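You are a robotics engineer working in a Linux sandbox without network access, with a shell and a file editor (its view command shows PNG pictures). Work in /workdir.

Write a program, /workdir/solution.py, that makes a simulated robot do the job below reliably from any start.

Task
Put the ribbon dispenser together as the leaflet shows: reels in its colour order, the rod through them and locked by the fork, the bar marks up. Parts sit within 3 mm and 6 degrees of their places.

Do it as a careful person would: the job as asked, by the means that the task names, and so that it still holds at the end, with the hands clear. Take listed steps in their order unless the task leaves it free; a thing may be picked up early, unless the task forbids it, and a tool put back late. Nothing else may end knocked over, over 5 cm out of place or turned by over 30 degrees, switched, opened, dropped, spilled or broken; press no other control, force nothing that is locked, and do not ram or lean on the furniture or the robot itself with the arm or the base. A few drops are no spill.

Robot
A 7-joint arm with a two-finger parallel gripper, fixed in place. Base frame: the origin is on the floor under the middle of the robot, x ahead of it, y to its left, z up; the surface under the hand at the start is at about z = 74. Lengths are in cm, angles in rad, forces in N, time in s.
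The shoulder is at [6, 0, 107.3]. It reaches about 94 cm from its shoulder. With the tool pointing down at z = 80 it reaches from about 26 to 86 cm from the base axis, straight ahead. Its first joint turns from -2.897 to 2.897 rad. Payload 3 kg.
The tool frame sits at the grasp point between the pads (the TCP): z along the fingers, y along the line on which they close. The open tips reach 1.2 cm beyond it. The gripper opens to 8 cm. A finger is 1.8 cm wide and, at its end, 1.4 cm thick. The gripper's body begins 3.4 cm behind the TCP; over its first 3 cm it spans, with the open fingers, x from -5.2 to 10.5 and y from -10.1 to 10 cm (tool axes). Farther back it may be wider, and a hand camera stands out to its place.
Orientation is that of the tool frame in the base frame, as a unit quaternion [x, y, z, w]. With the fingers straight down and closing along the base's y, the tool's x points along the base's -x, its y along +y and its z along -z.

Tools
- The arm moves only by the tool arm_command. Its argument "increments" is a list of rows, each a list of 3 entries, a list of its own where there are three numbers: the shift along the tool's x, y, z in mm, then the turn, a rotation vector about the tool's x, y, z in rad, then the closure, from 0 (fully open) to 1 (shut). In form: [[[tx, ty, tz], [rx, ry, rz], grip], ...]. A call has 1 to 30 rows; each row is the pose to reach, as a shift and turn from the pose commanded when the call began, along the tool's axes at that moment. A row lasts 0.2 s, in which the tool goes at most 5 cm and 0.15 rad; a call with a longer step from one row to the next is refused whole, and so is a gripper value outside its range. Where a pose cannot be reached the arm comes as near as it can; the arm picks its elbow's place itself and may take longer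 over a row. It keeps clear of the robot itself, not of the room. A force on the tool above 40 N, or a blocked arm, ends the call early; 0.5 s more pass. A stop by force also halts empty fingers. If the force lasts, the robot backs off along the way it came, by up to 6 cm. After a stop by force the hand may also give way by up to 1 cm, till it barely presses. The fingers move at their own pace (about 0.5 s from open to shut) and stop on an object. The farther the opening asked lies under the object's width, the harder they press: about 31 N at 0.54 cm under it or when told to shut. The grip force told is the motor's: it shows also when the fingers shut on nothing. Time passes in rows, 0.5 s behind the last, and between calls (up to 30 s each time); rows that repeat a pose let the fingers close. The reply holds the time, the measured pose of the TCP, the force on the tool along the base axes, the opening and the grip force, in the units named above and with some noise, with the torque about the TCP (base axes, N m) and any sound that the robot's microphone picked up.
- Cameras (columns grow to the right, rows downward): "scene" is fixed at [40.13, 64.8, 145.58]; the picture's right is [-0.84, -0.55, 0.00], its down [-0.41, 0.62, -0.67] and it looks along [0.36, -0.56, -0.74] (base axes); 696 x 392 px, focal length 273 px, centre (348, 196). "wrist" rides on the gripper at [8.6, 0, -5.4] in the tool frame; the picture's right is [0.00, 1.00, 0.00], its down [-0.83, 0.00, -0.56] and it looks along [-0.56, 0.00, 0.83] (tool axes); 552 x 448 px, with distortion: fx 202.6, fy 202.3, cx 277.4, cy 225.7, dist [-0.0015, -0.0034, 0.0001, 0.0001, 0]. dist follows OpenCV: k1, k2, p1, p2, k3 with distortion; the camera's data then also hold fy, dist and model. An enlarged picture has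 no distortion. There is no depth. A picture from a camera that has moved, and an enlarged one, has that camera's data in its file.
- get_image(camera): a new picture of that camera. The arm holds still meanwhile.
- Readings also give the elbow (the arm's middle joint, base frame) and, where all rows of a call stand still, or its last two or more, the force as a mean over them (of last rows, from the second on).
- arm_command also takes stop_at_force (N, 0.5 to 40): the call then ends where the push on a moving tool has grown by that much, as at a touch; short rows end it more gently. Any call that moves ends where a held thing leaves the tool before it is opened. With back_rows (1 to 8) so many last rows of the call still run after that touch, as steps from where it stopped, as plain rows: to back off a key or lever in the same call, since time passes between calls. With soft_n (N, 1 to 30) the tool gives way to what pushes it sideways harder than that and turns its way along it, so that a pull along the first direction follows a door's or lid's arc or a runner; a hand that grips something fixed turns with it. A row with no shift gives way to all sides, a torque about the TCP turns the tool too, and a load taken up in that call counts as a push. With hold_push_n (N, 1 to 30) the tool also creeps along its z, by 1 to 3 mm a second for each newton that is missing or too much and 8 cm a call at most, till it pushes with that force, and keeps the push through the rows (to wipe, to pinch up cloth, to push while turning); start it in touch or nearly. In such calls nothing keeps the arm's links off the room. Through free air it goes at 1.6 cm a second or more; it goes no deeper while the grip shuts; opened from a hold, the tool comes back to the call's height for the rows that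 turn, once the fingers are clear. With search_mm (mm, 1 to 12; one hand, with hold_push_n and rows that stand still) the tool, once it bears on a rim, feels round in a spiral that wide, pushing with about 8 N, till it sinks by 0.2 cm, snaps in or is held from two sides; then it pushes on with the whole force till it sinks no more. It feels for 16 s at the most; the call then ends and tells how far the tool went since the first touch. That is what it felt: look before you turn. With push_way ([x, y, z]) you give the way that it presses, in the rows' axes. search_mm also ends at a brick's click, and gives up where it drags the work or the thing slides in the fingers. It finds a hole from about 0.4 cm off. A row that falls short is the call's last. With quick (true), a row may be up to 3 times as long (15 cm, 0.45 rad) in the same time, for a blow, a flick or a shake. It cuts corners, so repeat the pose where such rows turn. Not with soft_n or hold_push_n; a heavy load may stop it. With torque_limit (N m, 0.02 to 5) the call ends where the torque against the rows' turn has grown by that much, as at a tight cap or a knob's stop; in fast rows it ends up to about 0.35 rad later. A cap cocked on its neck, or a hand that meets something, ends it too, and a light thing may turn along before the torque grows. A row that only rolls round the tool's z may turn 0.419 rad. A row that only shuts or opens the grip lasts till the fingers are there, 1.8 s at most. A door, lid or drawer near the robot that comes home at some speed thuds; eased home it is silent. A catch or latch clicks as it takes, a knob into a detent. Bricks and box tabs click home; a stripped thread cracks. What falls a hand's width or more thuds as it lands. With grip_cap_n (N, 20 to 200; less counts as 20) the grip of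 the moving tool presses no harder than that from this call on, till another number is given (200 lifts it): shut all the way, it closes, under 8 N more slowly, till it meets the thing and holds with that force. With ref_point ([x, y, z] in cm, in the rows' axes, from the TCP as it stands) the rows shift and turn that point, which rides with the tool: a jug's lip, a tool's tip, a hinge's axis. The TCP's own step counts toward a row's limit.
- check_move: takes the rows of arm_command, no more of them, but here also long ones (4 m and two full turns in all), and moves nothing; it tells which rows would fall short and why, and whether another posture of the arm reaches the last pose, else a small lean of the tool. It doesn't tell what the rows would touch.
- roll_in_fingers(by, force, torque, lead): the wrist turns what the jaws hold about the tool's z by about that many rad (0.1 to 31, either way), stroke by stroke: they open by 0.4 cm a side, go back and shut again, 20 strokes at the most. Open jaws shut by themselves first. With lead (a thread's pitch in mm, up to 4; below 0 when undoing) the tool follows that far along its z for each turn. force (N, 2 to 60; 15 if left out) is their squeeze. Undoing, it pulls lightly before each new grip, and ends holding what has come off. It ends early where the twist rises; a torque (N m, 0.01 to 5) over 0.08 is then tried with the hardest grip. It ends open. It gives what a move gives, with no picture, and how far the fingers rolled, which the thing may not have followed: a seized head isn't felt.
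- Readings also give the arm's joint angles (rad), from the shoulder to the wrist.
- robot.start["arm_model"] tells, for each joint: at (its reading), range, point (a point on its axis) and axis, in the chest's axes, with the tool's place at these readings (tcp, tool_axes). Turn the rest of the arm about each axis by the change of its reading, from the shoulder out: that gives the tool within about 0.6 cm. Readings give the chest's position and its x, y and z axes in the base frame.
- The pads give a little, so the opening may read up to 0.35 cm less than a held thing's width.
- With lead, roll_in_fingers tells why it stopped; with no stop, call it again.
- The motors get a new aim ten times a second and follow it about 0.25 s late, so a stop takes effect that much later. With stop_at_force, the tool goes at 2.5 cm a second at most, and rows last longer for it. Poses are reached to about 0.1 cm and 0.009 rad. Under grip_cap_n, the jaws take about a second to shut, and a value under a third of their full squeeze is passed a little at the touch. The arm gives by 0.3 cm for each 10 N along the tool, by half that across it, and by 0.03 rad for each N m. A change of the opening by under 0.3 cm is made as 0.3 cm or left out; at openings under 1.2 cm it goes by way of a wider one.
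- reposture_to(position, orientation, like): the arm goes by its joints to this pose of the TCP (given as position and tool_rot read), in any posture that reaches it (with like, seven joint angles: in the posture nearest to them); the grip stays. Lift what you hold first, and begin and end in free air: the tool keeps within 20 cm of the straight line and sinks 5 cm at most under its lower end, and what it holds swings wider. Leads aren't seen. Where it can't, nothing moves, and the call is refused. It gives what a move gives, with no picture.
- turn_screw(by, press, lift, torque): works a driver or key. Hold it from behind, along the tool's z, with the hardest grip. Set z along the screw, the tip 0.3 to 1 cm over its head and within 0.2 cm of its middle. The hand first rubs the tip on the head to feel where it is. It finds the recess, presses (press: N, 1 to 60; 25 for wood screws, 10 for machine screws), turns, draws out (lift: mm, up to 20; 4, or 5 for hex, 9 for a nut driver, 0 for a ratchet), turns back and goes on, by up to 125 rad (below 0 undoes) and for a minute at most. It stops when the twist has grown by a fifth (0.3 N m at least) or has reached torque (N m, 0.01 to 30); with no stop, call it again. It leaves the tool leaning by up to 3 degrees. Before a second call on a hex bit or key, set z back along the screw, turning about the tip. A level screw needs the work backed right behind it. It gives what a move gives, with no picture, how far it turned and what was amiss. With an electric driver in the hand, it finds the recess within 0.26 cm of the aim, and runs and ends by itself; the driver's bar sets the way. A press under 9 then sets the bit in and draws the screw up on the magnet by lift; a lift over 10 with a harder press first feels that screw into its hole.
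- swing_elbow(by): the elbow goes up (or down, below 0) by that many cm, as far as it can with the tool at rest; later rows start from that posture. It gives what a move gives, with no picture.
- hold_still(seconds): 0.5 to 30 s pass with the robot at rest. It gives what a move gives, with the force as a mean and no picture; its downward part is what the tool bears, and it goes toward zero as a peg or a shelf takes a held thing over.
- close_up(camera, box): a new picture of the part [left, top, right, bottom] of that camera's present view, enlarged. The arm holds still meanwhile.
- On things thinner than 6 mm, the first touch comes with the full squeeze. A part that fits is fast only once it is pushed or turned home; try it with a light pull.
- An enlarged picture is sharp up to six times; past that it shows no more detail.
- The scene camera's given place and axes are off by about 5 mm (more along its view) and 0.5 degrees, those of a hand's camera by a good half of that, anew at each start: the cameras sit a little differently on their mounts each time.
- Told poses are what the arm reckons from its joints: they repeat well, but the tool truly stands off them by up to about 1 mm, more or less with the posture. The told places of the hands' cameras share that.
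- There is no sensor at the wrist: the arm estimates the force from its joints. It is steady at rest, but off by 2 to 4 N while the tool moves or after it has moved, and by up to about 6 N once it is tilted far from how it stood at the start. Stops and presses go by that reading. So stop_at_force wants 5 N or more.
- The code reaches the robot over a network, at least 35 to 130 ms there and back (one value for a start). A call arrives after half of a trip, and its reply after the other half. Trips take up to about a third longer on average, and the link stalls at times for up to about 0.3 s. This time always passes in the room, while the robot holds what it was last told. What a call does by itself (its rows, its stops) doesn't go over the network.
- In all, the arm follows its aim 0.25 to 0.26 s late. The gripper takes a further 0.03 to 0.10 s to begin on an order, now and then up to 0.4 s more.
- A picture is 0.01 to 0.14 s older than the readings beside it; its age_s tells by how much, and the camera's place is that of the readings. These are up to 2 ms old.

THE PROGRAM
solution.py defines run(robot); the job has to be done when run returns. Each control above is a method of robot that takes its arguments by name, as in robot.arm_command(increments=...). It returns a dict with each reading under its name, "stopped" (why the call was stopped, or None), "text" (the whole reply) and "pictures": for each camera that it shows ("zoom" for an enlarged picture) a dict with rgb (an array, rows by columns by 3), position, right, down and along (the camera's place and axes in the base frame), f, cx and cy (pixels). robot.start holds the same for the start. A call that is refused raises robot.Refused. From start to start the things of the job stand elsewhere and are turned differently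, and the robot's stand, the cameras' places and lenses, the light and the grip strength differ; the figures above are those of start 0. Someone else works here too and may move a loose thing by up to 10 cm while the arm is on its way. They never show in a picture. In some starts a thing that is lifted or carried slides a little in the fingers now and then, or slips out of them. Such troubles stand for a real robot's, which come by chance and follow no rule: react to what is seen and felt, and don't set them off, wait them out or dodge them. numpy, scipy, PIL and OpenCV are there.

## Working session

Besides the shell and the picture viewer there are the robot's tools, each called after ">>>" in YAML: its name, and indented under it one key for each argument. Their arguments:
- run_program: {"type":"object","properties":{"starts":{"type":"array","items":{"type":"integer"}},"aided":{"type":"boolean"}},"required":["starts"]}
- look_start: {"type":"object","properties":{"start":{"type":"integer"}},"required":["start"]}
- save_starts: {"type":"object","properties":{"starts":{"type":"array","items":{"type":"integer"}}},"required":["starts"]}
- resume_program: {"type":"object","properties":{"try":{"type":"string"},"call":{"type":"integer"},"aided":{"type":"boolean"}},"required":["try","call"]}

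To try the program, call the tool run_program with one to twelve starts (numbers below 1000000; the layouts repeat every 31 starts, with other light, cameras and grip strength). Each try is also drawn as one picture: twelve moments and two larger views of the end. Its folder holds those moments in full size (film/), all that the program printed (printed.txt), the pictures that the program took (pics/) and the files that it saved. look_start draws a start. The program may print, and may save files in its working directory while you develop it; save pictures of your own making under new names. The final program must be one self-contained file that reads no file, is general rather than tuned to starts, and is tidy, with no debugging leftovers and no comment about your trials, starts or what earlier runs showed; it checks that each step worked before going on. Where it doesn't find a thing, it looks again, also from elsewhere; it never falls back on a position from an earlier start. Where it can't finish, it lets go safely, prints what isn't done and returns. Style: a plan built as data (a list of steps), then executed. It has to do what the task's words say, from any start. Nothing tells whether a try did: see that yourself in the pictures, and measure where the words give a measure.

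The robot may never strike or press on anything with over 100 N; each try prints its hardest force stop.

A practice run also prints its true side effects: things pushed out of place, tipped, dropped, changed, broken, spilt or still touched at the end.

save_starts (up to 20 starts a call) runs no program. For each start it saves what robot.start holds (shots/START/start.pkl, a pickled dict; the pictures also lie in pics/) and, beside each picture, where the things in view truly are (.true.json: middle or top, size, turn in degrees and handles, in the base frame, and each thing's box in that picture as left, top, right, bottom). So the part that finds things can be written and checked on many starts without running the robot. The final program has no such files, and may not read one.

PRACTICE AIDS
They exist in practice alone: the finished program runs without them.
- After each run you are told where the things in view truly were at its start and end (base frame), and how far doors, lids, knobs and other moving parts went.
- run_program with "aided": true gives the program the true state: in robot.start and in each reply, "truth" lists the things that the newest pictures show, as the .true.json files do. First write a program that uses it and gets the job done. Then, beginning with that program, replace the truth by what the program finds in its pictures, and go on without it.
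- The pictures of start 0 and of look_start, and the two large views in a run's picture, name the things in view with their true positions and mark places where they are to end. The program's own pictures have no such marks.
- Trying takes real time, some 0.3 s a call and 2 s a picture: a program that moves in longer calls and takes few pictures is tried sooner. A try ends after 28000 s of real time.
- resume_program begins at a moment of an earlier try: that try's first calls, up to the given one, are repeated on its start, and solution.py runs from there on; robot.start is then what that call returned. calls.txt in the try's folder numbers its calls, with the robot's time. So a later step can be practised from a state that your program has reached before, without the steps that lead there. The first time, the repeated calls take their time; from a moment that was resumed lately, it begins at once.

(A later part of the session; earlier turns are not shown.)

```bash
cd /workdir && wc -l src/*.py && cat src/10_geom.py src/25_kinds.py src/30_world.py src/40_arm.py
```

```text
   100 src/10_geom.py
   294 src/20_shapes.py
   122 src/25_kinds.py
   167 src/30_world.py
   258 src/40_arm.py
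   235 src/50_view.py
   312 src/60_fit.py
   290 src/70_look.py
   320 src/80_plan.py
   297 src/90_work.py
  2395 total
"""Puts the ribbon dispenser together as its leaflet shows.

Lengths are in cm and angles in degrees (joint angles in rad). A pose is a 4 x 4 matrix in the
base frame. Every thing has a model of convex solids, which serves both to find it in the
pictures and to keep the hand clear of it.
"""
import itertools
from contextlib import contextmanager, suppress
from dataclasses import dataclass
from functools import cache, cached_property

import cv2
import numpy as np
from scipy import ndimage
from scipy.linalg import block_diag
from scipy.spatial import ConvexHull
from scipy.spatial.transform import Rotation


class Trouble(Exception):
    """Something went otherwise than planned; the step may be tried again."""


# ------------------------------------------------------------------------------------ poses

def shift(x=0.0, y=0.0, z=0.0):
    pose = np.eye(4)
    pose[:3, 3] = x, y, z
    return pose


def turn(axis, degrees):
    pose = np.eye(4)
    pose[:3, :3] = Rotation.from_euler(axis, degrees, degrees=True).as_matrix()
    return pose


def make_pose(position, rotation):
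    pose = shift(*position)
    pose[:3, :3] = rotation
    return pose


def inverse(pose):
    return make_pose(-pose[:3, :3].T @ pose[:3, 3], pose[:3, :3].T)


def moved(pose, points):
    return np.asarray(points, float) @ pose[:3, :3].T + pose[:3, 3]


def raised(pose, height):
    return shift(z=height) @ pose


def nudged(pose, step, pivot=None):
    """The pose shifted by step[:3] and turned by the rotation vector step[3:] about a point."""
    pivot = pose[:3, 3] if pivot is None else pivot
    spin = Rotation.from_rotvec(step[3:]).as_matrix()
    return make_pose(pivot + step[:3] + spin @ (pose[:3, 3] - pivot), spin @ pose[:3, :3])


def step_between(start, end):
    spin = Rotation.from_matrix(end[:3, :3] @ start[:3, :3].T).as_rotvec()
    return np.r_[end[:3, 3] - start[:3, 3], spin]


def apart(first, second):
    """The distance and the angle between two poses."""
    step = step_between(first, second)
    return np.linalg.norm(step[:3]), np.degrees(np.linalg.norm(step[3:]))


def between(start, end, count):
    """So many poses on the straight way, the end included."""
    step = step_between(start, end)
    return [nudged(start, step * (k + 1) / count) for k in range(count)]


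def along_path(poses, spacing=1.5):
    """The given poses, and others on the straight ways between them."""
    yield poses[0]
    for start, end in zip(poses, poses[1:]):
        distance, angle = apart(start, end)
        yield from between(start, end, int(np.ceil((distance + angle / 4) / spacing - 0.01)))


def unit(vectors):
    return vectors / np.maximum(np.linalg.norm(vectors, axis=-1, keepdims=True), 1e-9)


def heading(vector):
    return np.degrees(np.arctan2(vector[1], vector[0]))


def tool_down(position, yaw, tilt=0.0):
    """The tool pointing down; its camera looks along yaw, and a tilt lowers the camera."""
    return shift(*position) @ turn("z", yaw) @ turn("y", 180 - tilt)


# ------------------------------------------------------------------------------------ kinds

PAD = np.array([(x, 0, z) for x in np.linspace(-0.85, 0.85, 18) for z in np.linspace(-0.55, 1.15, 18)])


@dataclass(eq=False)
class Grip:
    tool: np.ndarray    # the tool's pose in the thing's frame
    width: float
    cost: float
    seats: bool         # it holds the thing exactly enough to put it into its seat


@dataclass
class Pinch:
    """Two opposite sides of a box, by which the fingers can hold a thing near some spots."""
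    axis: int
    sides: Solid
    spots: list
    cost: float = 0.0
    seats: bool = False
    square: bool = False                    # the fingers come square on, from the thing's top
    depths: tuple = (0.3, 0.6, 0.85, 1.1)   # how far beyond the TCP a spot may lie

    def grips(self):
        low, high = self.sides.corners.min(0), self.sides.corners.max(0)
        closing = [turn("z", -90), SAME, turn("x", 90)][self.axis] @ turn("y", 180)
        leans, asides = ([0], [0]) if self.square else (range(0, 360, 10), (-0.45, 0, 0.45))
        turns = [closing @ turn("y", lean) @ turn("z", flip) for lean in leans for flip in (0, 180)]
        tools = [shift(*spot) @ each @ shift(aside, 0, -depth)
                 for spot, each, aside, depth in itertools.product(self.spots, turns, asides, self.depths)]
        pads = np.array([moved(tool, PAD) for tool in tools])
        holds = np.all((pads >= low) & (pads <= high), axis=2).mean(1)
        return [Grip(tool, (high - low)[self.axis], self.cost - np.log(hold), self.seats)
                for tool, hold in zip(tools, holds / holds.max()) if hold > 0.07]


@dataclass(eq=False)
class Kind:
    """What is known beforehand of one kind of thing."""
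    shape: Shape
    tell: str                     # the colour that gives it away
    rests: tuple = (np.eye(4),)   # the ways it can lie on a flat top, the handiest first
    twins: tuple = (np.eye(4),)   # moves after which it looks much the same
    anchor: np.ndarray = None     # where that colour is, if not all over
    level: bool = False           # it always stands flat on the table
    round: bool = False           # it is the same all round its x axis
    reversible: bool = True       # it is the same after half a turn about its z axis
    pinches: tuple = ()

    def __post_init__(self):
        self.anchor = self.shape.centre if self.anchor is None else self.anchor
        self.rests = [raised(rest, -moved(rest, self.shape.corners)[:, 2].min())
                      for rest in self.rests]

    @cached_property
    def grips(self):
        return [grip for pinch in self.pinches for grip in pinch.grips()]

    def alike(self, pose):
        """The poses that can't be told from this one."""
        poses = [pose, pose @ turn("z", 180)] if self.reversible else [pose]
        if not self.round:
            return poses
        return [each @ turn("x", spin - heading(each[2, [2, 1]]))
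                for each in poses for spin in range(0, 360, 15)]


def about(point, rotation):
    return shift(*point) @ rotation @ shift(*-np.array(point))


def along(axis, *places):
    return [axis * place for place in places]


SAME = np.eye(4)
DISPENSER = Kind(dispenser_shape(), "walnut", level=True,
                 twins=(SAME, about((-0.7, -1.1, 0), turn("z", 180))))
BOARD = Kind(board_shape(), "slate", twins=(SAME, turn("z", 180)), level=True)
TRAY = Kind(tray_shape(), "slate", twins=(SAME, turn("z", 90)), level=True)
LEAFLET = Kind(leaflet_shape(), "walnut", anchor=moved(PAGE, (10, 6.7, 0)), level=True)

DIVIDER = Kind(
    divider_shape(), "pale", rests=(SAME, turn("y", 90)), twins=(SAME, turn("y", 180)),
    pinches=(Pinch(1, box(0.2, 3.35, 2), along(Z, 1.2), seats=True, square=True),
             Pinch(0, box(0.2, 3.35, 2), along(Z, 1.6), 0.6, seats=True, square=True),
             Pinch(1, box(0.2, 3.35, 2), along(Z, -1.2, 0, 1.2), 0.3),
             Pinch(0, box(0.2, 3.35, 2), [(0, y, z) for y in (-2.4, 0, 2.4) for z in (-1.2, 1.6)],
                   0.3, depths=(0.4, 0.9))))
REEL_PINCHES = (Pinch(1, box(0.96, 2.54, 0.5), [0 * X], seats=True, square=True, depths=(0.6,)),
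                Pinch(1, box(0.96, 2.54, 0.5), along(X, -0.4, 0, 0.4), 0.2, depths=(0.3, 0.6)),
                Pinch(0, box(1.1, 2, 2), along(Z, 1.6), 0.4, square=True))
REELS = {colour: Kind(reel_shape(colour), colour, rests=(SAME, turn("y", 90)), round=True,
                      pinches=REEL_PINCHES) for colour in RIBBONS}
ROD = Kind(
    rod_shape(), "black", rests=(turn("y", -2.2),), anchor=10.3 * X, round=True, reversible=False,
    pinches=(Pinch(1, box(8.9, 0.43, 0.3), along(X, 7.4, 5, 2.6), seats=True, square=True,
                   depths=(0.3,)),
             Pinch(1, box(8.9, 0.43, 0.3), along(X, 7.4, 5, 1, -4), 0.2, depths=(0.6, 0.85)),
             Pinch(1, box((8.9, 11.7), 1.2, 0.4), along(X, 10.3), 0.4, depths=(0.3, 0.6)),
             Pinch(0, box((8.9, 11.7), 0.9, (0.5, 1.2)), [(10.3, 0, 0.9)], 1.0, square=True,
                   depths=(0.9,))))
FORK = Kind(
    fork_shape(), "red", rests=(turn("y", 90), turn("x", 90), turn("y", 180), SAME),
    twins=(SAME, turn("x", 180)),
    pinches=(Pinch(0, box(0.65, 1.2, (0.8, 2.6)), along(Z, 1.7), seats=True),
             Pinch(1, box(0.65, 1.2, (0.8, 2.6)), along(Z, 1.7, 2.1), 0.2, seats=True),
             Pinch(1, box(0.21, 1.2, (-2.35, 0.8)), along(Z, -1.2), 1.0),
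             Pinch(2, box(0.21, 1.0, 2.6), [0 * X], 1.0)))
BAR = Kind(
    bar_shape(), "yellow", rests=(SAME, turn("y", 90), turn("x", 90)),
    twins=[turn("x", roll) for roll in (0, 90, 180, 270)],
    pinches=(Pinch(1, box(8.5, 0.9, 0.7), along(Z, 0.7), seats=True, square=True, depths=(0.8,)),
             *(Pinch(axis, box(8.5, 0.9, 0.7), along(X, -6, 0, 6), 0.2) for axis in (1, 2))))

DIVIDERS = [f"divider {number}" for number in (1, 2, 3, 4)]
CAST = [("dispenser", DISPENSER), ("leaflet", LEAFLET), ("board", BOARD), ("tray", TRAY),
        ("bar", BAR), *((f"{colour} reel", REELS[colour]) for colour in RIBBONS),
        *((name, DIVIDER) for name in DIVIDERS), ("rod", ROD), ("fork", FORK)]


# ------------------------------------------------------------------------------------ world

class Thing:
    def __init__(self, name, shape, pose=None, berth=0.0, kind=None):
        self.name, self.shape, self.kind = name, shape, kind
        self.berth = berth    # the room it is given beyond its shape
        self.host = None      # the thing in which it is seated, and with which it moves
        self.pose = pose      # None while it is not known
        self.seat = None      # where it belongs, if it is a part of the dispenser
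        self.not_at = []      # places where it was looked for in vain
        self.not_by = []      # poses of the tool at which it could not be taken

    @property
    def pose(self):
        if self.host is None:
            return self._pose
        return None if self.host.pose is None else self.host.pose @ self._pose

    @pose.setter
    def pose(self, pose):
        self.host = None if pose is None else self.host
        self._pose = pose if self.host is None else inverse(self.host.pose) @ pose

    def ride_on(self, host):
        pose, self.host = self.pose, host
        self.pose = pose

    @property
    def centre(self):
        return moved(self.pose, self.shape.centre)

    def gap(self, points, radii=0.0):
        return self.shape.gap(moved(inverse(self.pose), points), radii + self.berth)


class World:
    """What is known of the table and the things on it."""

    def __init__(self):
        self.things = {}
        self.table_top = 74.0
        self.hub = None      # a place over the table with room on all sides
        self.held = None
        self.grip = None     # the held thing's pose in the tool frame
        self.add(Thing("column", Shape([lathe(2, [(0, 15), (120, 15)], None, (6, 0, 0), 12)]), SAME))
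        for name, kind in CAST:
            self.add(Thing(name, kind.shape, kind=kind))

    def __getitem__(self, name):
        return self.things[name]

    def add(self, thing):
        self.things[thing.name] = thing
        return thing

    def release(self, tool):
        """Leaves the held thing where the hand has it."""
        thing, self.held = self.held, None
        thing.pose = tool @ self.grip
        return thing

    def lose(self, tool):
        """Takes the held thing to have fallen straight down."""
        thing = self.release(tool)
        thing.pose = raised(thing.pose, self.depth(moved(thing.pose, thing.shape.corners)).max())
        return thing

    @contextmanager
    def supposing(self):
        """Lets things be moved in thought, and puts them back afterwards."""
        states = [(thing, vars(thing).copy()) for thing in self.things.values()]
        yield
        for thing, state in states:
            vars(thing).update(state)

    def placed(self, skip=()):
        return [thing for thing in self.things.values()
                if thing.pose is not None and thing is not self.held and thing not in skip]

    def known(self, *skip):
        """The things whose looks are known, and whose places too."""
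        return [thing for thing in self.placed(skip) if thing.kind]

    def on_table(self, points, margin):
        table = self["table"]
        local = moved(inverse(table.pose), points)[..., :2]
        return np.all((local > table.shape.low[:2] + margin)
                      & (local < table.shape.high[:2] - margin), axis=-1)

    def depth(self, points):
        """How far points lie below the table's top, or below a plate that stands on it."""
        floor = np.full(points.shape[:-1], self.table_top)
        for thing in self.known():
            if thing.kind in (DISPENSER, BOARD, TRAY):
                plate = thing.shape.solids[0].corners
                local = moved(inverse(thing.pose), points)[..., :2]
                over = np.all((local > plate.min(0)[:2] + 0.3) & (local < plate.max(0)[:2] - 0.3), -1)
                floor[over] = self.table_top + plate[:, 2].max()
        return floor - points[..., 2]

    def laid_flat(self, thing):
        """The nearest pose in which a thing lies flat on the table, and how far off that is."""
        up = thing.pose[2, :3]
        lying = np.sign(up) * (np.abs(up) == np.abs(up).max())
        if thing.kind.round and abs(up[0]) < 0.7:
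            lying = unit(np.r_[thing.kind.rests[0][2, 0], unit(up[1:])])
        upright = thing.pose[:3, :3] @ lying
        spin = unit(np.cross(upright, Z)) * np.arccos(min(upright[2], 1))
        pose = nudged(thing.pose, np.r_[0, 0, 0, spin], thing.centre)
        pose = raised(pose, self.table_top - moved(pose, thing.shape.corners)[:, 2].min())
        return pose, np.dot(apart(pose, thing.pose), (1, 0.04))

    def misses(self, thing):
        """How far a part is drawn out of its seat, how far aside, and by what angle turned."""
        seat, local = thing.seat, inverse(self["dispenser"].pose) @ thing.pose
        offset = local[:3, 3] - seat.pose[:3, 3]
        axes = 1 if thing.kind.round else 3
        cosine = max(np.diag(pose)[:axes].min() for pose in thing.kind.alike(local))
        return (offset @ seat.way, np.linalg.norm(np.cross(offset, seat.way)),
                np.degrees(np.arccos(min(cosine, 1))))

    def is_guided(self, thing, aside, angle):
        """Whether a part has entered its seat, and lies along it within these limits."""
        if thing.seat is None or self["dispenser"].pose is None:
            return False
        misses = self.misses(thing)
        return -0.6 < misses[0] < thing.seat.entry and misses[1] < aside and misses[2] < angle

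    def plausibility(self, thing):
        """Over 1 for a part in its seat; under 1 in the table or leaflet, or by the clutter."""
< truncated lines 365-373 >
...4 else 1) / (1 + (sunk / 0.7) ** 4)

    def gap(self, points, radii=0.0, skip=()):
        """The least room that these points or balls have, up to 3 cm."""
        low, high = points.min(0), points.max(0)
        room = 3.0
        for thing in self.placed(skip):
            distance = np.linalg.norm(thing.centre - thing.centre.clip(low, high))
            if distance - thing.shape.radius - thing.berth - np.max(radii) < room:
                room = min(room, thing.gap(points, radii).min())
        return room

    def hand_gap(self, tool, opening, skip=()):
        points, radii = hand_probes(opening)
        return self.gap(moved(tool, points), radii, skip)

    def fine_gap(self, tool, opening, thing, stand_in):
        """The hand's room, even from things thinner than its probes, if a thing lay elsewhere."""
        room = self.hand_gap(tool, opening, (thing,))
        hand = Thing("hand", hand_shape(round(opening, 1)), tool)
        for other in [stand_in] + self.known(thing):
            if room > 0 and other.gap(tool[None, :3, 3])[0] < 12 and other.shape.radius < 13:
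                room = min(room, hand.gap(moved(other.pose, other.shape.probes)).min())
        return room

    def thing_gap(self, thing, pose, skip=()):
        return self.gap(moved(pose, thing.shape.probes), skip=(thing, *skip))


# -------------------------------------------------------------------------------------- arm

class Chain:
    """The arm's kinematics, from the model that the robot tells."""

    def __init__(self, start):
        model = start["arm_model"]
        chest = make_pose(start["chest position"], np.array(start["chest axes"]).T)
        self.told = np.array(model["at"])
        self.low, self.high = np.array(model["range"]).T + [[0.06], [-0.06]]
        self.low[3] = max(self.low[3], 0.6)
        self.points = moved(chest, model["point"])
        self.axes = unit(np.array(model["axis"]) @ chest[:3, :3].T)
        self.crosses = np.array([np.cross(np.eye(3), axis) for axis in self.axes])
        rotation = Rotation.from_matrix(chest[:3, :3] @ np.array(model["tool_axes"]).T)
        self.tool = make_pose(moved(chest, model["tcp"]), rotation.as_matrix())

    def links(self, joints):
        """The points and axes of the joints, and the tool's pose."""
        angles = (joints - self.told)[:, None, None]
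        spins = (np.eye(3) + np.sin(angles) * self.crosses
                 + (1 - np.cos(angles)) * (self.crosses @ self.crosses))
        rotation, offset, points, axes = np.eye(3), np.zeros(3), [], []
        for point, axis, spin in zip(self.points, self.axes, spins):
            points.append(rotation @ point + offset)
            axes.append(rotation @ axis)
            rotation = rotation @ spin
            offset = points[-1] - rotation @ point
        return np.array(points), np.array(axes), make_pose(offset, rotation) @ self.tool

    def solve(self, target, joints, free=np.ones(7)):
        """The joint angles near the given ones that reach a pose, or None."""
        for _ in range(25):
            points, axes, tool = self.links(joints)
            error = step_between(tool, target) * (1, 1, 1, 30, 30, 30)
            if np.abs(error).max() < 0.02:
                return joints
            slopes = np.c_[np.cross(axes, tool[:3, 3] - points), 30 * axes].T * free
            step = slopes.T @ np.linalg.solve(slopes @ slopes.T + np.eye(6), error)
            joints = np.clip(joints + step * min(1, 0.4 / np.abs(step).max()), self.low, self.high)
        return None

    def postures(self, target):
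        """Postures that reach a pose, the plainest first."""
        way = target[:3, 3] - 20 * target[:3, 2] - self.points[0]
        fold = 2 * np.arccos(np.clip((np.linalg.norm(way) - 7) / 76, 0.3, 0.9))
        lean = np.arccos(unit(way)[2]) - 0.55 * fold
        awkward = []
        for swivel, flip in itertools.product((0.0, -0.5, 0.5), (1, -1)):
            seed = np.array([np.radians(heading(way)) - swivel, lean, swivel, fold + 0.3, 0, 0, 0])
            seed = self._aim_wrist(seed, target, flip).clip(self.low, self.high)
            joints = self.solve(target, seed, np.arange(7) != 2)
            if joints is not None and self.strain(joints) < 0.8:
                yield joints
            elif joints is not None and self.strain(joints) < 2.2:
                awkward.append(joints)
        yield from sorted(awkward, key=self.strain)

    def _aim_wrist(self, joints, target, flip):
        def angle(start, end, axis):
            return np.arctan2(np.cross(start, end) @ axis, start @ end)

        axes, down = self.links(joints)[1], target[:3, 2]
        hinge = flip * unit(np.cross(axes[4], down))
        joints[4:6] = angle(axes[5], hinge, axes[4]), angle(axes[4], down, hinge)
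        roll = angle(self.links(joints)[2][:3, 0], target[:3, 0], down)
        middle = (self.low[6] + self.high[6]) / 2
        joints[6] = (roll - middle + np.pi) % (2 * np.pi) - np.pi + middle
        return joints

    def strain(self, joints):
        """How awkward a posture is: near the joints' limits, or with the wrist twisted."""
        slack = np.minimum(joints - self.low, self.high - joints)
        return 10 * np.sum((0.2 - slack).clip(0)) + 0.5 * abs(joints[4]) + abs(joints[2])

    def probes(self, joints):
        """Balls that cover the arm from the elbow to the gripper: their centres and radii."""
        points, axes, tool = self.links(joints)
        elbow, wrist, side, down = points[3], points[5], axes[5], tool[:3, 2]
        top = tool[:3, 3] - 20.7 * down
        bulge = wrist + 0.45 * (elbow - wrist) + 4 * side
        limbs = [(elbow - 5 * axes[3], elbow + 5 * axes[3], 7.0), (elbow, wrist, 6.2),
                 (bulge, wrist + 8 * side, 5.5), (wrist, top, 5.5),
                 (top + 6 * down, top - 4 * down, 4.8)]
        centres = [np.linspace(start, end, 7) for start, end, _ in limbs]
        return np.vstack(centres), np.repeat([radius for *_, radius in limbs], 7)


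class Arm:
    """Moves the tool, and keeps its newest readings."""

    def __init__(self, robot, world):
        self.robot, self.world, self.chain = robot, world, Chain(robot.start)
        self.closure = float(np.clip(1 - robot.start["grip_width"] / 8, 0, 1))
        self.refused = []    # postures to which the robot would not go
        self.random = np.random.default_rng(0)
        self._note(robot.start)

    def _note(self, reply):
        """Takes in the readings; False if the call was stopped."""
        world, self.reply, self.opening = self.world, reply, reply["grip_width"]
        self.joints = np.array(reply["joint angles"])
        self.pose = make_pose(reply["position"], Rotation.from_quat(reply["tool_rot"]).as_matrix())
        if world.held and (self.opening < 0.15 or "left the tool" in str(reply["stopped"])):
            lost = world.lose(self.pose)
            self.open(self.opening + 1)
            raise Trouble(f"the {lost.name} has slipped out of the fingers")
        return not reply["stopped"]

    def line(self, *poses, speed=20.0, **options):
        """Goes straight from pose to pose, easing in and out; False if it is stopped."""
        way, last = [], self.pose
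        for pose in poses:
            distance, angle = apart(last, pose)
            count = int(1.57 * max(distance / (0.2 * speed), angle / 7.5)) + 1
            step = step_between(last, pose)
            way += [nudged(last, step * np.sin(np.pi / 2 * (k + 1) / count) ** 2)
                    for k in range(count)]
            last = pose
        return self.follow(way + [last], **options)

    def follow(self, way, **options):
        for first in range(0, len(way), 30):
            part, rows = way[first:first + 30], []
            for pose in part:
                step = step_between(np.eye(4), inverse(self.pose) @ pose)
                rows.append([(10 * step[:3]).tolist(), step[3:].tolist(), self.closure])
            if not self._note(self.robot.arm_command(increments=rows, **options)):
                return False
        return True

    def feel(self, goal, force=7.0, care=(0.0, 0.8)):
        """Goes slowly to a pose; False if it meets something on the way.

        It goes slowest while its distance from the goal lies in the range of care."""
        (distance, angle), step = apart(self.pose, goal), step_between(self.pose, goal)
        left, way = distance + angle / 10, []
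        while left > 0:
            left = max(left - (0.2 if care[0] <= left < care[1] + 0.5 else 0.5), 0)
            way.append(nudged(self.pose, step * (1 - left / (distance + angle / 10))))
        return self.follow(way, stop_at_force=force)

    def feel_round(self, way):
        """Rubs what the hand holds round a rim till it sinks in, and pushes it on that way."""
        self.follow([self.pose] * 3, hold_push_n=8, search_mm=4,
                    push_way=(way @ self.pose[:3, :3]).tolist())

    def open(self, width):
        """Sets the fingers' opening; 0 shuts them with their full squeeze."""
        self.closure = float(np.clip(1 - width / 8, 0, 1))
        self.follow([self.pose] * 3)

    def room(self, tool, joints):
        """The least room that the arm, the hand and its load have in this posture."""
        return min(self.hand_room(tool), self.arm_room(joints))

    def hand_room(self, tool):
        world = self.world
        room = world.hand_gap(tool, self.opening)
        return min(room, world.thing_gap(world.held, tool @ world.grip)) if world.held else room

    def arm_room(self, joints, skip=()):
        return self.world.gap(*self.chain.probes(joints), (self.world["column"], *skip))

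    def posture(self, *poses, skip=()):
        """A posture at the first pose from which the arm can go on to the others, or None."""
        for joints in self.chain.postures(poses[0]):
            way = self._track(joints, poses[0], poses[1:], 6.0)
            if way is not None and self._is_allowed(joints) and all(
                    self.arm_room(angles, skip) > 0.3 for _, angles in [(poses[0], joints)] + way):
                return joints
        return None

    def _is_allowed(self, joints):
        return all(np.abs(joints - other).max() > 0.12 for other in self.refused)

    def _track(self, joints, start, poses, spacing=2.0):
        """The poses and postures along straight lines, or None where the arm can't follow."""
        way = []
        for pose in list(along_path([start, *poses], spacing))[1:]:
            joints = self.chain.solve(pose, joints)
            if joints is None:
                return None
            way.append((pose, joints))
        return way

    def travel(self, goal, joints=None):
        """Takes the tool through free air to a pose, by a way that keeps clear of everything."""
        joints = self.posture(goal) if joints is None else joints
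        if joints is None:
            raise Trouble("a pose is out of reach")
        need = min(1.5, self.room(self.pose, self.joints), self.room(goal, joints)) - 0.2
        distance, angle = apart(self.pose, goal)
        way = self._track(self.joints, self.pose, [goal]) if distance < 25 and angle < 30 else None
        if way is not None and np.abs((way or [(goal, joints)])[-1][1] - joints).max() < 0.35 \
                and all(self.room(*point) > need for point in way):
            arrived = self.line(goal)
        else:
            arrived = self._swing(goal, joints, need)
        if not arrived:
            raise Trouble(f"the arm was stopped on its way: {self.reply['stopped']}")

    def _swing(self, goal, joints, need):
        """Rises and draws back as far as needed, swings by the joints, and comes down."""
        def detour(pose, lift, pull):
            inward = unit((self.world.hub - pose[:3, 3]) * (1, 1, 0))
            poses = [raised(pose, lift), shift(*(pull * inward)) @ raised(pose, lift)]
            return [each for each, length in zip(poses, (lift, pull)) if length > 0.1]

        top = max(self.pose[2, 3], goal[2, 3])
        choices = itertools.product((0, 3, 7, 12, 20), (0, 8, 18), (0, 8, 18))
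        for lift, pull, push in sorted(choices, key=lambda c: 3 * c[0] + c[1] + c[2]):
            leaving = detour(self.pose, max(lift, min(top - self.pose[2, 3], 2 * lift)), pull)
            coming = detour(goal, max(lift, min(top - goal[2, 3], 2 * lift)), push)
            out = self._track(self.joints, self.pose, leaving)
            back = self._track(joints, goal, coming)
            if out is None or back is None:
                continue
            start, end = (out or [(self.pose, self.joints)])[-1], (back or [(goal, joints)])[-1]
            if self._can_swing(start[1], end[1], need) \
                    and all(self.room(*point) > need for point in out + back):
                return ((not leaving or self.line(*leaving)) and self._reposture(*end)
                        and (not coming or self.line(*coming[-2::-1], goal)))
        for share, spread in itertools.product((0.5, 0.2, 0.8), np.linspace(0.1, 0.5, 40)):
            via = self.joints + share * (joints - self.joints) + self.random.normal(0, spread, 7)
            via = via.clip(self.chain.low, self.chain.high)
            if self._can_swing(self.joints, via, need) and self._can_swing(via, joints, need):
                return (self._reposture(self.chain.links(via)[2], via)
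                        and self._reposture(goal, joints))
        raise Trouble("there is no clear way to a pose")

    def _can_swing(self, start, end, need):
        """Whether there is room all along the way from one posture to another."""
        count = int(np.abs((end - start) * (4, 4, 2, 4, 2, 2, 1)).max() / 0.15) + 2
        arc = list(np.linspace(start, end, count))
        return all(map(self._is_allowed, arc[3:])) and all(
            self.room(self.chain.links(angles)[2], angles) > need
            for angles in arc[count // 2::-3] + arc[count // 2::3] + arc)

    def _reposture(self, goal, joints, stride=1.0):
        """Goes to a posture in strides, and in shorter ones if the robot refuses one."""
        count = int(np.abs((joints - self.joints) * (1, 1, 1, 1, 1, 1, 0.3)).max() / stride) + 1
        for angles in np.linspace(self.joints, joints, count + 1)[1:]:
            pose = goal if np.allclose(angles, joints) else self.chain.links(angles)[2]
            try:
                reply = self.robot.reposture_to(
                    position=pose[:3, 3].tolist(), like=angles.tolist(),
                    orientation=Rotation.from_matrix(pose[:3, :3]).as_quat().tolist())
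            except self.robot.Refused as refusal:
                if stride > 0.2:
                    return self._reposture(goal, joints, 0.4 * stride)
                self.refused = [angles, *self.refused[:3]]
                raise Trouble(f"a move was refused: {refusal}") from refusal
            if not self._note(reply):
                return False
        return True
```

```bash
cd /workdir && cat src/80_plan.py
```

```text
# --------------------------------------------------------------------------------- planning

HOVER = 4.5   # how far over a thing the hand stops to look


@dataclass
class Seat:
    """Where a part belongs in the dispenser's frame, and how it gets there."""
    pose: np.ndarray           # never turned
    way: np.ndarray            # the direction from which it comes
    entry: float               # so far out it first meets its guides
    play: float                # how far they let it stray
    wiggle: np.ndarray         # the tool's shift and turn from one try at going in to the next
    releases: tuple = (0.0,)   # so far out it may be let go, to be pressed home afterwards

    def drawn_out(self, distance):
        return shift(*(distance * self.way)) @ self.pose

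    @property
    def spread(self):
        return np.r_[np.maximum(self.way, self.play), np.full(3, self.play / 10)]


@dataclass
class Stance:
    """How the hand stands at a thing, to take it or to let it go."""
    path: list               # the tool's poses on its way there
    opening: float
    out: np.ndarray          # the direction in which the open hand comes and goes
    room: float
    joints: np.ndarray = None   # a posture for the first pose

    @property
    def tool(self):
        return self.path[-1]


class Site:
    """A place where a thing lies or is to lie, and the ways in which the hand can be there.

    Each option is a path of the thing's poses. They are checked only as far as needed."""

    def __init__(self, arm, thing, options, grips, margins, costs=0.0):
        self.arm, self.thing, self.options, self.grips = arm, thing, options, grips
        self.margins, self.stances = margins, {}
        ends = np.array([option[-1] for option in options])
        self.tools = ends[:, None] @ np.array([grip.tool for grip in grips])
        heights = self.tools[:, :, 2]
        lowest = (heights[..., :3] @ hand_shape(0.5).corners.T).min(2) + heights[..., 3]
        leans = np.degrees(np.arccos(np.clip(-heights[..., 2], -1, 1)))
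        self.costs = (leans / 60) ** 2 + np.abs(heights[..., 1]) + np.reshape(costs, (-1, 1))
        self.costs[(leans > 92) | (lowest < arm.world.table_top + 0.1)] = np.inf
        for tool in thing.not_by:
            self.costs[self._near(tool, 1, 15)] += 0.6
        self.least = self.costs.min(0)

    def best(self, index):
        return self.stances.get((self.costs[:, index].argmin(), index))

    def has_room(self, index):
        """Whether the best option for a grip is known to have room; if not, that is looked into."""
        if self.best(index):
            return True
        option = self.costs[:, index].argmin()
        stance = self.stances[option, index] = self._stance(self.options[option], self.grips[index])
        self.costs[option, index] += 0.25 - min(stance.room, 0.5) if stance else np.inf
        self.least[index] = self.costs[:, index].min()
        return False

    def is_reached(self, index):
        stance = self.best(index)
        if stance.joints is None:
            stance.joints = self.arm.posture(*stance.path, skip=(self.thing,))
        if stance.joints is None:
            self.costs[self._near(stance.tool, 1, 2)] = np.inf
            self.least = self.costs.min(0)
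        return stance.joints is not None

    def _near(self, tool, distance, angle):
        limits = np.r_[np.full(3, np.radians(angle)), distance]
        return np.all(np.abs(self.tools - tool) < limits, axis=(2, 3))

    def _stance(self, option, grip):
        world, thing = self.arm.world, self.thing
        path = [pose @ grip.tool for pose in option]
        tool, closed = path[-1], hand_shape(round(grip.width + 0.3, 1))
        out = unit(Z - tool[2, 1] * tool[:3, 1])
        if not world.held and closed.gap(moved(inverse(grip.tool), thing.shape.probes)).min() < 0:
            return None
        lying = Thing(thing.name, thing.shape, option[-1])
        stances = []
        for margin in self.margins:
            opening, room = min(grip.width + margin, 8), 3.0
            for height in (0, 1, 2.2, HOVER):
                if room > 0.08:
                    pose = shift(*(height * out)) @ tool
                    room = min(room, world.fine_gap(pose, opening, thing, lying))
            stances.append(Stance(path, opening, out, room))
            if room > 0.3 or world.hand_gap(tool, grip.width, (thing,)) < 0:
                break
        stance = max(stances, key=lambda each: each.room)
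        if len(path) == 1:
            stance.path = [shift(*(HOVER * out)) @ tool, tool]
        if stance.room > 0.08 and all(world.hand_gap(pose, grip.width, (thing,)) > 0.08
                                      for pose in along_path(path)):
            return stance
        return None


class Planner:
    """Chooses how to grip a thing, and where to set it down if it has to be gripped anew."""
    TAKING, LEAVING = (1.8, 1.0, 0.6), (0.9, 0.5)   # how much wider than a thing the hand opens

    def __init__(self, world, arm):
        self.world, self.arm, self.random = world, arm, np.random.default_rng(0)

    def to_seat(self, thing):
        """A grip with the stances for taking a thing and for seating it, or None."""
        grips = [grip for grip in thing.kind.grips if grip.seats]
        return self._choose(grips, self._source(thing, grips), self._seat_site(thing, grips))

    def can_seat(self, thing):
        grips = [grip for grip in thing.kind.grips if grip.seats]
        move = self._choose(grips, self._seat_site(thing, grips))
        return move is not None and move[1].tool[2, 2] < -0.99

    def to_table(self, thing):
        """A grip with the stances for taking a thing and for setting it down more handily."""
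        grips = thing.kind.grips
        source = self._source(thing, grips)
        for rest in thing.kind.rests:
            move = self._choose(grips, source, self._rest_site(thing, rest, grips))
            if move:
                return move
        return None

    def on_to_seat(self, thing, grip):
        """The stance for seating a thing that is held already, or None."""
        move = self._choose([grip], self._seat_site(thing, [grip]))
        return move and move[1]

    def on_to_table(self, thing, grip):
        """The stance for setting down a thing that is held already; at worst just as it hangs."""
        hanging = turn("y", 180) @ inverse(grip.tool)
        corners = np.vstack([thing.shape.corners, moved(grip.tool, hand_shape(0.5).corners)])
        for rest in (*thing.kind.rests, raised(hanging, 0.3 - moved(hanging, corners)[:, 2].min())):
            if move := self._choose([grip], self._rest_site(thing, rest, [grip])):
                return move[1]
        raise Trouble(f"there is no way to set the {thing.name} down")

    def to_slide(self, thing):
        """The shut hand's path for sliding a thing out of a cramped place, and a posture for it."""
        world, centre = self.world, thing.centre
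        points, skip = moved(thing.pose, thing.shape.probes), (thing, world["table"])

        def room(slide, height):
            return world.gap(points + slide + height * Z, skip=skip)

        def crampedness(slide):
            return (0.04 * np.linalg.norm(slide) - min(room(slide, 0.75), 2.5)
                    - 0.15 * min(world["walls"].gap(points + slide).min(), 12))

        slides = [moved(turn("z", yaw), length * X)
                  for yaw in range(0, 360, 10) for length in (2, 4, 7, 11, 16)]
        least = min(room(0, 0.35), 0.1) - 0.1
        slides = [slide for slide in sorted(slides, key=crampedness)
                  if world.on_table(centre + slide, 2) and np.linalg.norm((centre + slide)[:2]) < 86
                  and all(room(part * slide, 0.35) > least for part in np.linspace(0, 1, 12))]
        for spot in sorted(points[::len(points) // 8], key=lambda p: np.linalg.norm(p - centre)):
            spot = 0.75 * spot + 0.25 * centre
            spot[2] = points[np.linalg.norm((points - spot)[:, :2], axis=1) < 1, 2].max()
            tools = [tool_down(spot, yaw, tilt) @ shift(-0.9 * np.sign(tilt), 0, -1.2)
                     for tilt in sorted(range(-50, 36, 5), key=abs) for yaw in range(0, 360, 15)]
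            tools = [tool for tool in tools if self._is_clear([tool, raised(tool, HOVER)], thing)]
            move = self._first_clear(([raised(tool, HOVER), tool, shift(*slide) @ tool]
                                      for slide in slides[:12] for tool in tools), thing)
            if move:
                return move
        raise Trouble(f"there is no way to get at the {thing.name}")

    def to_press(self, thing):
        """The shut hand's path for pressing a part home, and a posture for it."""
        frame, seat, paths = self.world["dispenser"].pose, thing.seat, []
        out = self.world.misses(thing)[0] + 0.6
        end = moved(seat.pose, (thing.shape.corners @ seat.way).max() * seat.way)
        for yaw in (0, 180, 90, 270):
            fingertip = moved(tool_down((0, 0, 0), yaw), rectangle(0.9, 1.6, 1.2))
            home = frame @ tool_down(end - (fingertip @ seat.way).min() * seat.way, yaw)
            start = shift(*(out * frame[:3, :3] @ seat.way)) @ home
            paths.append([raised(start, HOVER), start, home])
        move = self._first_clear(paths, thing)
        if move is None:
            raise Trouble(f"there is no way to press the {thing.name} home")
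        return move

    def _is_clear(self, path, thing, opening=0):
        return all(self.world.hand_gap(pose, opening, (thing,)) > 0.15 for pose in along_path(path))

    def _first_clear(self, paths, thing, opening=0):
        for path in paths:
            joints = self.arm.posture(*path) if self._is_clear(path, thing, opening) else None
            if joints is not None:
                return path, joints
        return None

    def has_room(self, parts):
        """Whether every part can be brought to its seat where the dispenser stands."""
        dispenser = self.world["dispenser"]
        with self.world.supposing():
            for part in parts:
                part.pose = dispenser.pose @ part.seat.pose
                part.ride_on(dispenser)
            for part in reversed(parts):
                if not self.can_seat(part):
                    return False
                part.pose = None
        return True

    def to_swivel(self, parts):
        """The hand's path for turning the empty dispenser by an end wall till there is room."""
        world, dispenser = self.world, self.world["dispenser"]
        start = dispenser.pose
        least = min(world.thing_gap(dispenser, start, (world["table"],)), 1.0) - 0.2
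        choices = itertools.product((THIN_WALL, THICK_WALL), range(-90, 91, 10), (0, -5, 5, -10, 10),
                                    (True, False))
        for wall, angle, pull, first in sorted(choices, key=lambda c: abs(c[1]) + 3 * abs(c[2])):
            pivot = (-np.mean(wall), -1.1, 0)
            poses = [start @ shift(pull * first) @ about(pivot, turn("z", part * angle))
                     for part in np.linspace(0, 1, abs(angle) // 5 + 1)]
            poses = [start, *poses, poses[-1] @ shift(pull * (not first))]
            if not all(world.thing_gap(dispenser, pose, (world["table"],)) > least
                       and world.on_table(moved(pose, dispenser.shape.corners), 2).all()
                       for pose in along_path(poses)):
                continue
            with world.supposing():
                if not all(self._has_room_at(poses[-1] @ about(pivot, turn("z", more)), parts)
                           for more in (0, -6, 6)):
                    continue
            holds = [tool_down((np.mean(wall), 0, WALL_TOP - 0.7), yaw) for yaw in (90, -90)]
            paths = [[pose @ hold for pose in (raised(start, HOVER), *poses)] for hold in holds]
            move = self._first_clear(paths, dispenser, 4)
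            if move:
                return move
        raise Trouble("there is no room to put the rod in")

    def _has_room_at(self, pose, parts):
        self.world["dispenser"].pose = pose
        return self.has_room(parts)

    def _source(self, thing, grips):
        options = [[pose] for pose in thing.kind.alike(thing.pose)]
        return Site(self.arm, thing, options, grips, self.TAKING)

    def _seat_site(self, thing, grips):
        """The paths lead from above the seat, where it is seen, to its entry and into it."""
        world, frame, seat = self.world, self.world["dispenser"].pose, thing.seat
        outside = frame @ seat.drawn_out(seat.entry + 0.8)
        lowest = moved(outside, thing.shape.corners)[:, 2].min()
        height = outside[2, 3] + max(world.table_top + WALL_TOP + 2.5 - lowest, 0)
        paths = [[*(raised(pose, height - pose[2, 3]) for pose in (inside, outside)), outside, inside]
                 for inside in (frame @ seat.drawn_out(release) for release in seat.releases)]
        filled = [each for each in world.known() if each.host or each.kind is DISPENSER]
        blocked = any(world.thing_gap(thing, pose, filled) < 0.3 for pose in along_path(paths[0]))
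        turns = [inverse(outside) @ pose for pose in thing.kind.alike(outside)]
        options = [[pose @ each for pose in path] for path in paths for each in turns]
        costs = np.repeat(0.1 * np.array(seat.releases), len(turns))
        return Site(self.arm, thing, options, grips, self.LEAVING, np.inf if blocked else costs)

    def _rest_site(self, thing, rest, grips):
        spot = shift(*self.free_spot(thing))
        turns = (SAME, turn("z", 180)) if thing.kind.reversible else (SAME,)
        if thing.kind.round:
            turns = [each @ turn("x", spin) for each in turns for spin in (0, 180)]
        poses = [spot @ turn("z", yaw) @ rest for yaw in range(0, 360, 30)]
        rooms = np.array([self.world.thing_gap(thing, pose, (self.world["table"],)) for pose in poses])
        costs = np.where(rooms > 0.5, 0.3 * (3 - rooms), np.inf) + 0.05 * self.random.random(12)
        options = [[pose @ each] for pose in poses for each in turns]
        return Site(self.arm, thing, options, grips, self.LEAVING, np.repeat(costs, len(turns)))

    def free_spot(self, thing):
        """A place on the table with room all round, in easy reach and near the thing."""
        world = self.world
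        spots = np.array([moved(turn("z", bearing), (reach, 0, world.table_top))
                          for bearing in range(-180, 180, 3) for reach in range(44, 70, 2)])
        size = thing.shape.radius
        spots = spots[world.on_table(spots, size + 6)]
        room = np.min([other.gap(spots + 0.3 * Z) for other in world.placed((thing, world["table"]))], axis=0)
        near = self.arm.pose[:3, 3] if thing is world.held else thing.centre
        costs = (10 * (size + 9 - room).clip(0) + np.abs(np.linalg.norm(spots[:, :2], axis=1) - 54)
                 + 0.2 * np.linalg.norm(spots - near, axis=1))
        return spots[costs.argmin()]

    @staticmethod
    def _choose(grips, *sites):
        costs = np.array([grip.cost for grip in grips])
        for _ in range(6000):
            totals = costs + sum(site.least for site in sites)
            index = totals.argmin()
            if totals[index] == np.inf:
                break
            if all(site.has_room(index) for site in sites) \
                    and all(site.is_reached(index) for site in sites):
                return (grips[index], *(site.best(index) for site in sites))
        return None


def build_seats(order):
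    """Each part's seat, in the leaflet's order of steps."""
    lengthwise, crosswise, pitch = np.eye(6)[[0, 1, 4]]
    seats = {name: Seat(shift(x, 0, PLATE_TOP + 2), Z, 1.8, 0.05, 0.1 * (lengthwise + crosswise))
             for name, x in zip(DIVIDERS, DIVIDER_PLACES)}
    seats |= {f"{colour} reel": Seat(shift(x, 0, AXIS_HEIGHT), Z, 4.4, 0.3, 0.15 * lengthwise)
              for colour, x in zip(order, REEL_PLACES)}
    seats["rod"] = Seat(shift(0.45, 0, AXIS_HEIGHT), X, 20.5, 0.015, 0.03 * pitch, (3, 5.4, 7.8))
    seats["fork"] = Seat(shift(np.mean(FORK_SLOT), 0, WALL_TOP - 0.8), Z, 3.4, 0.02,
                         0.15 * lengthwise, (0, 0.9, 1.8))
    seats["bar"] = Seat(shift(0, PEG_Y, PLATE_TOP + 0.7), Z, 1.05, 0.03, 0.15 * lengthwise, (0.95,))
    return seats
```

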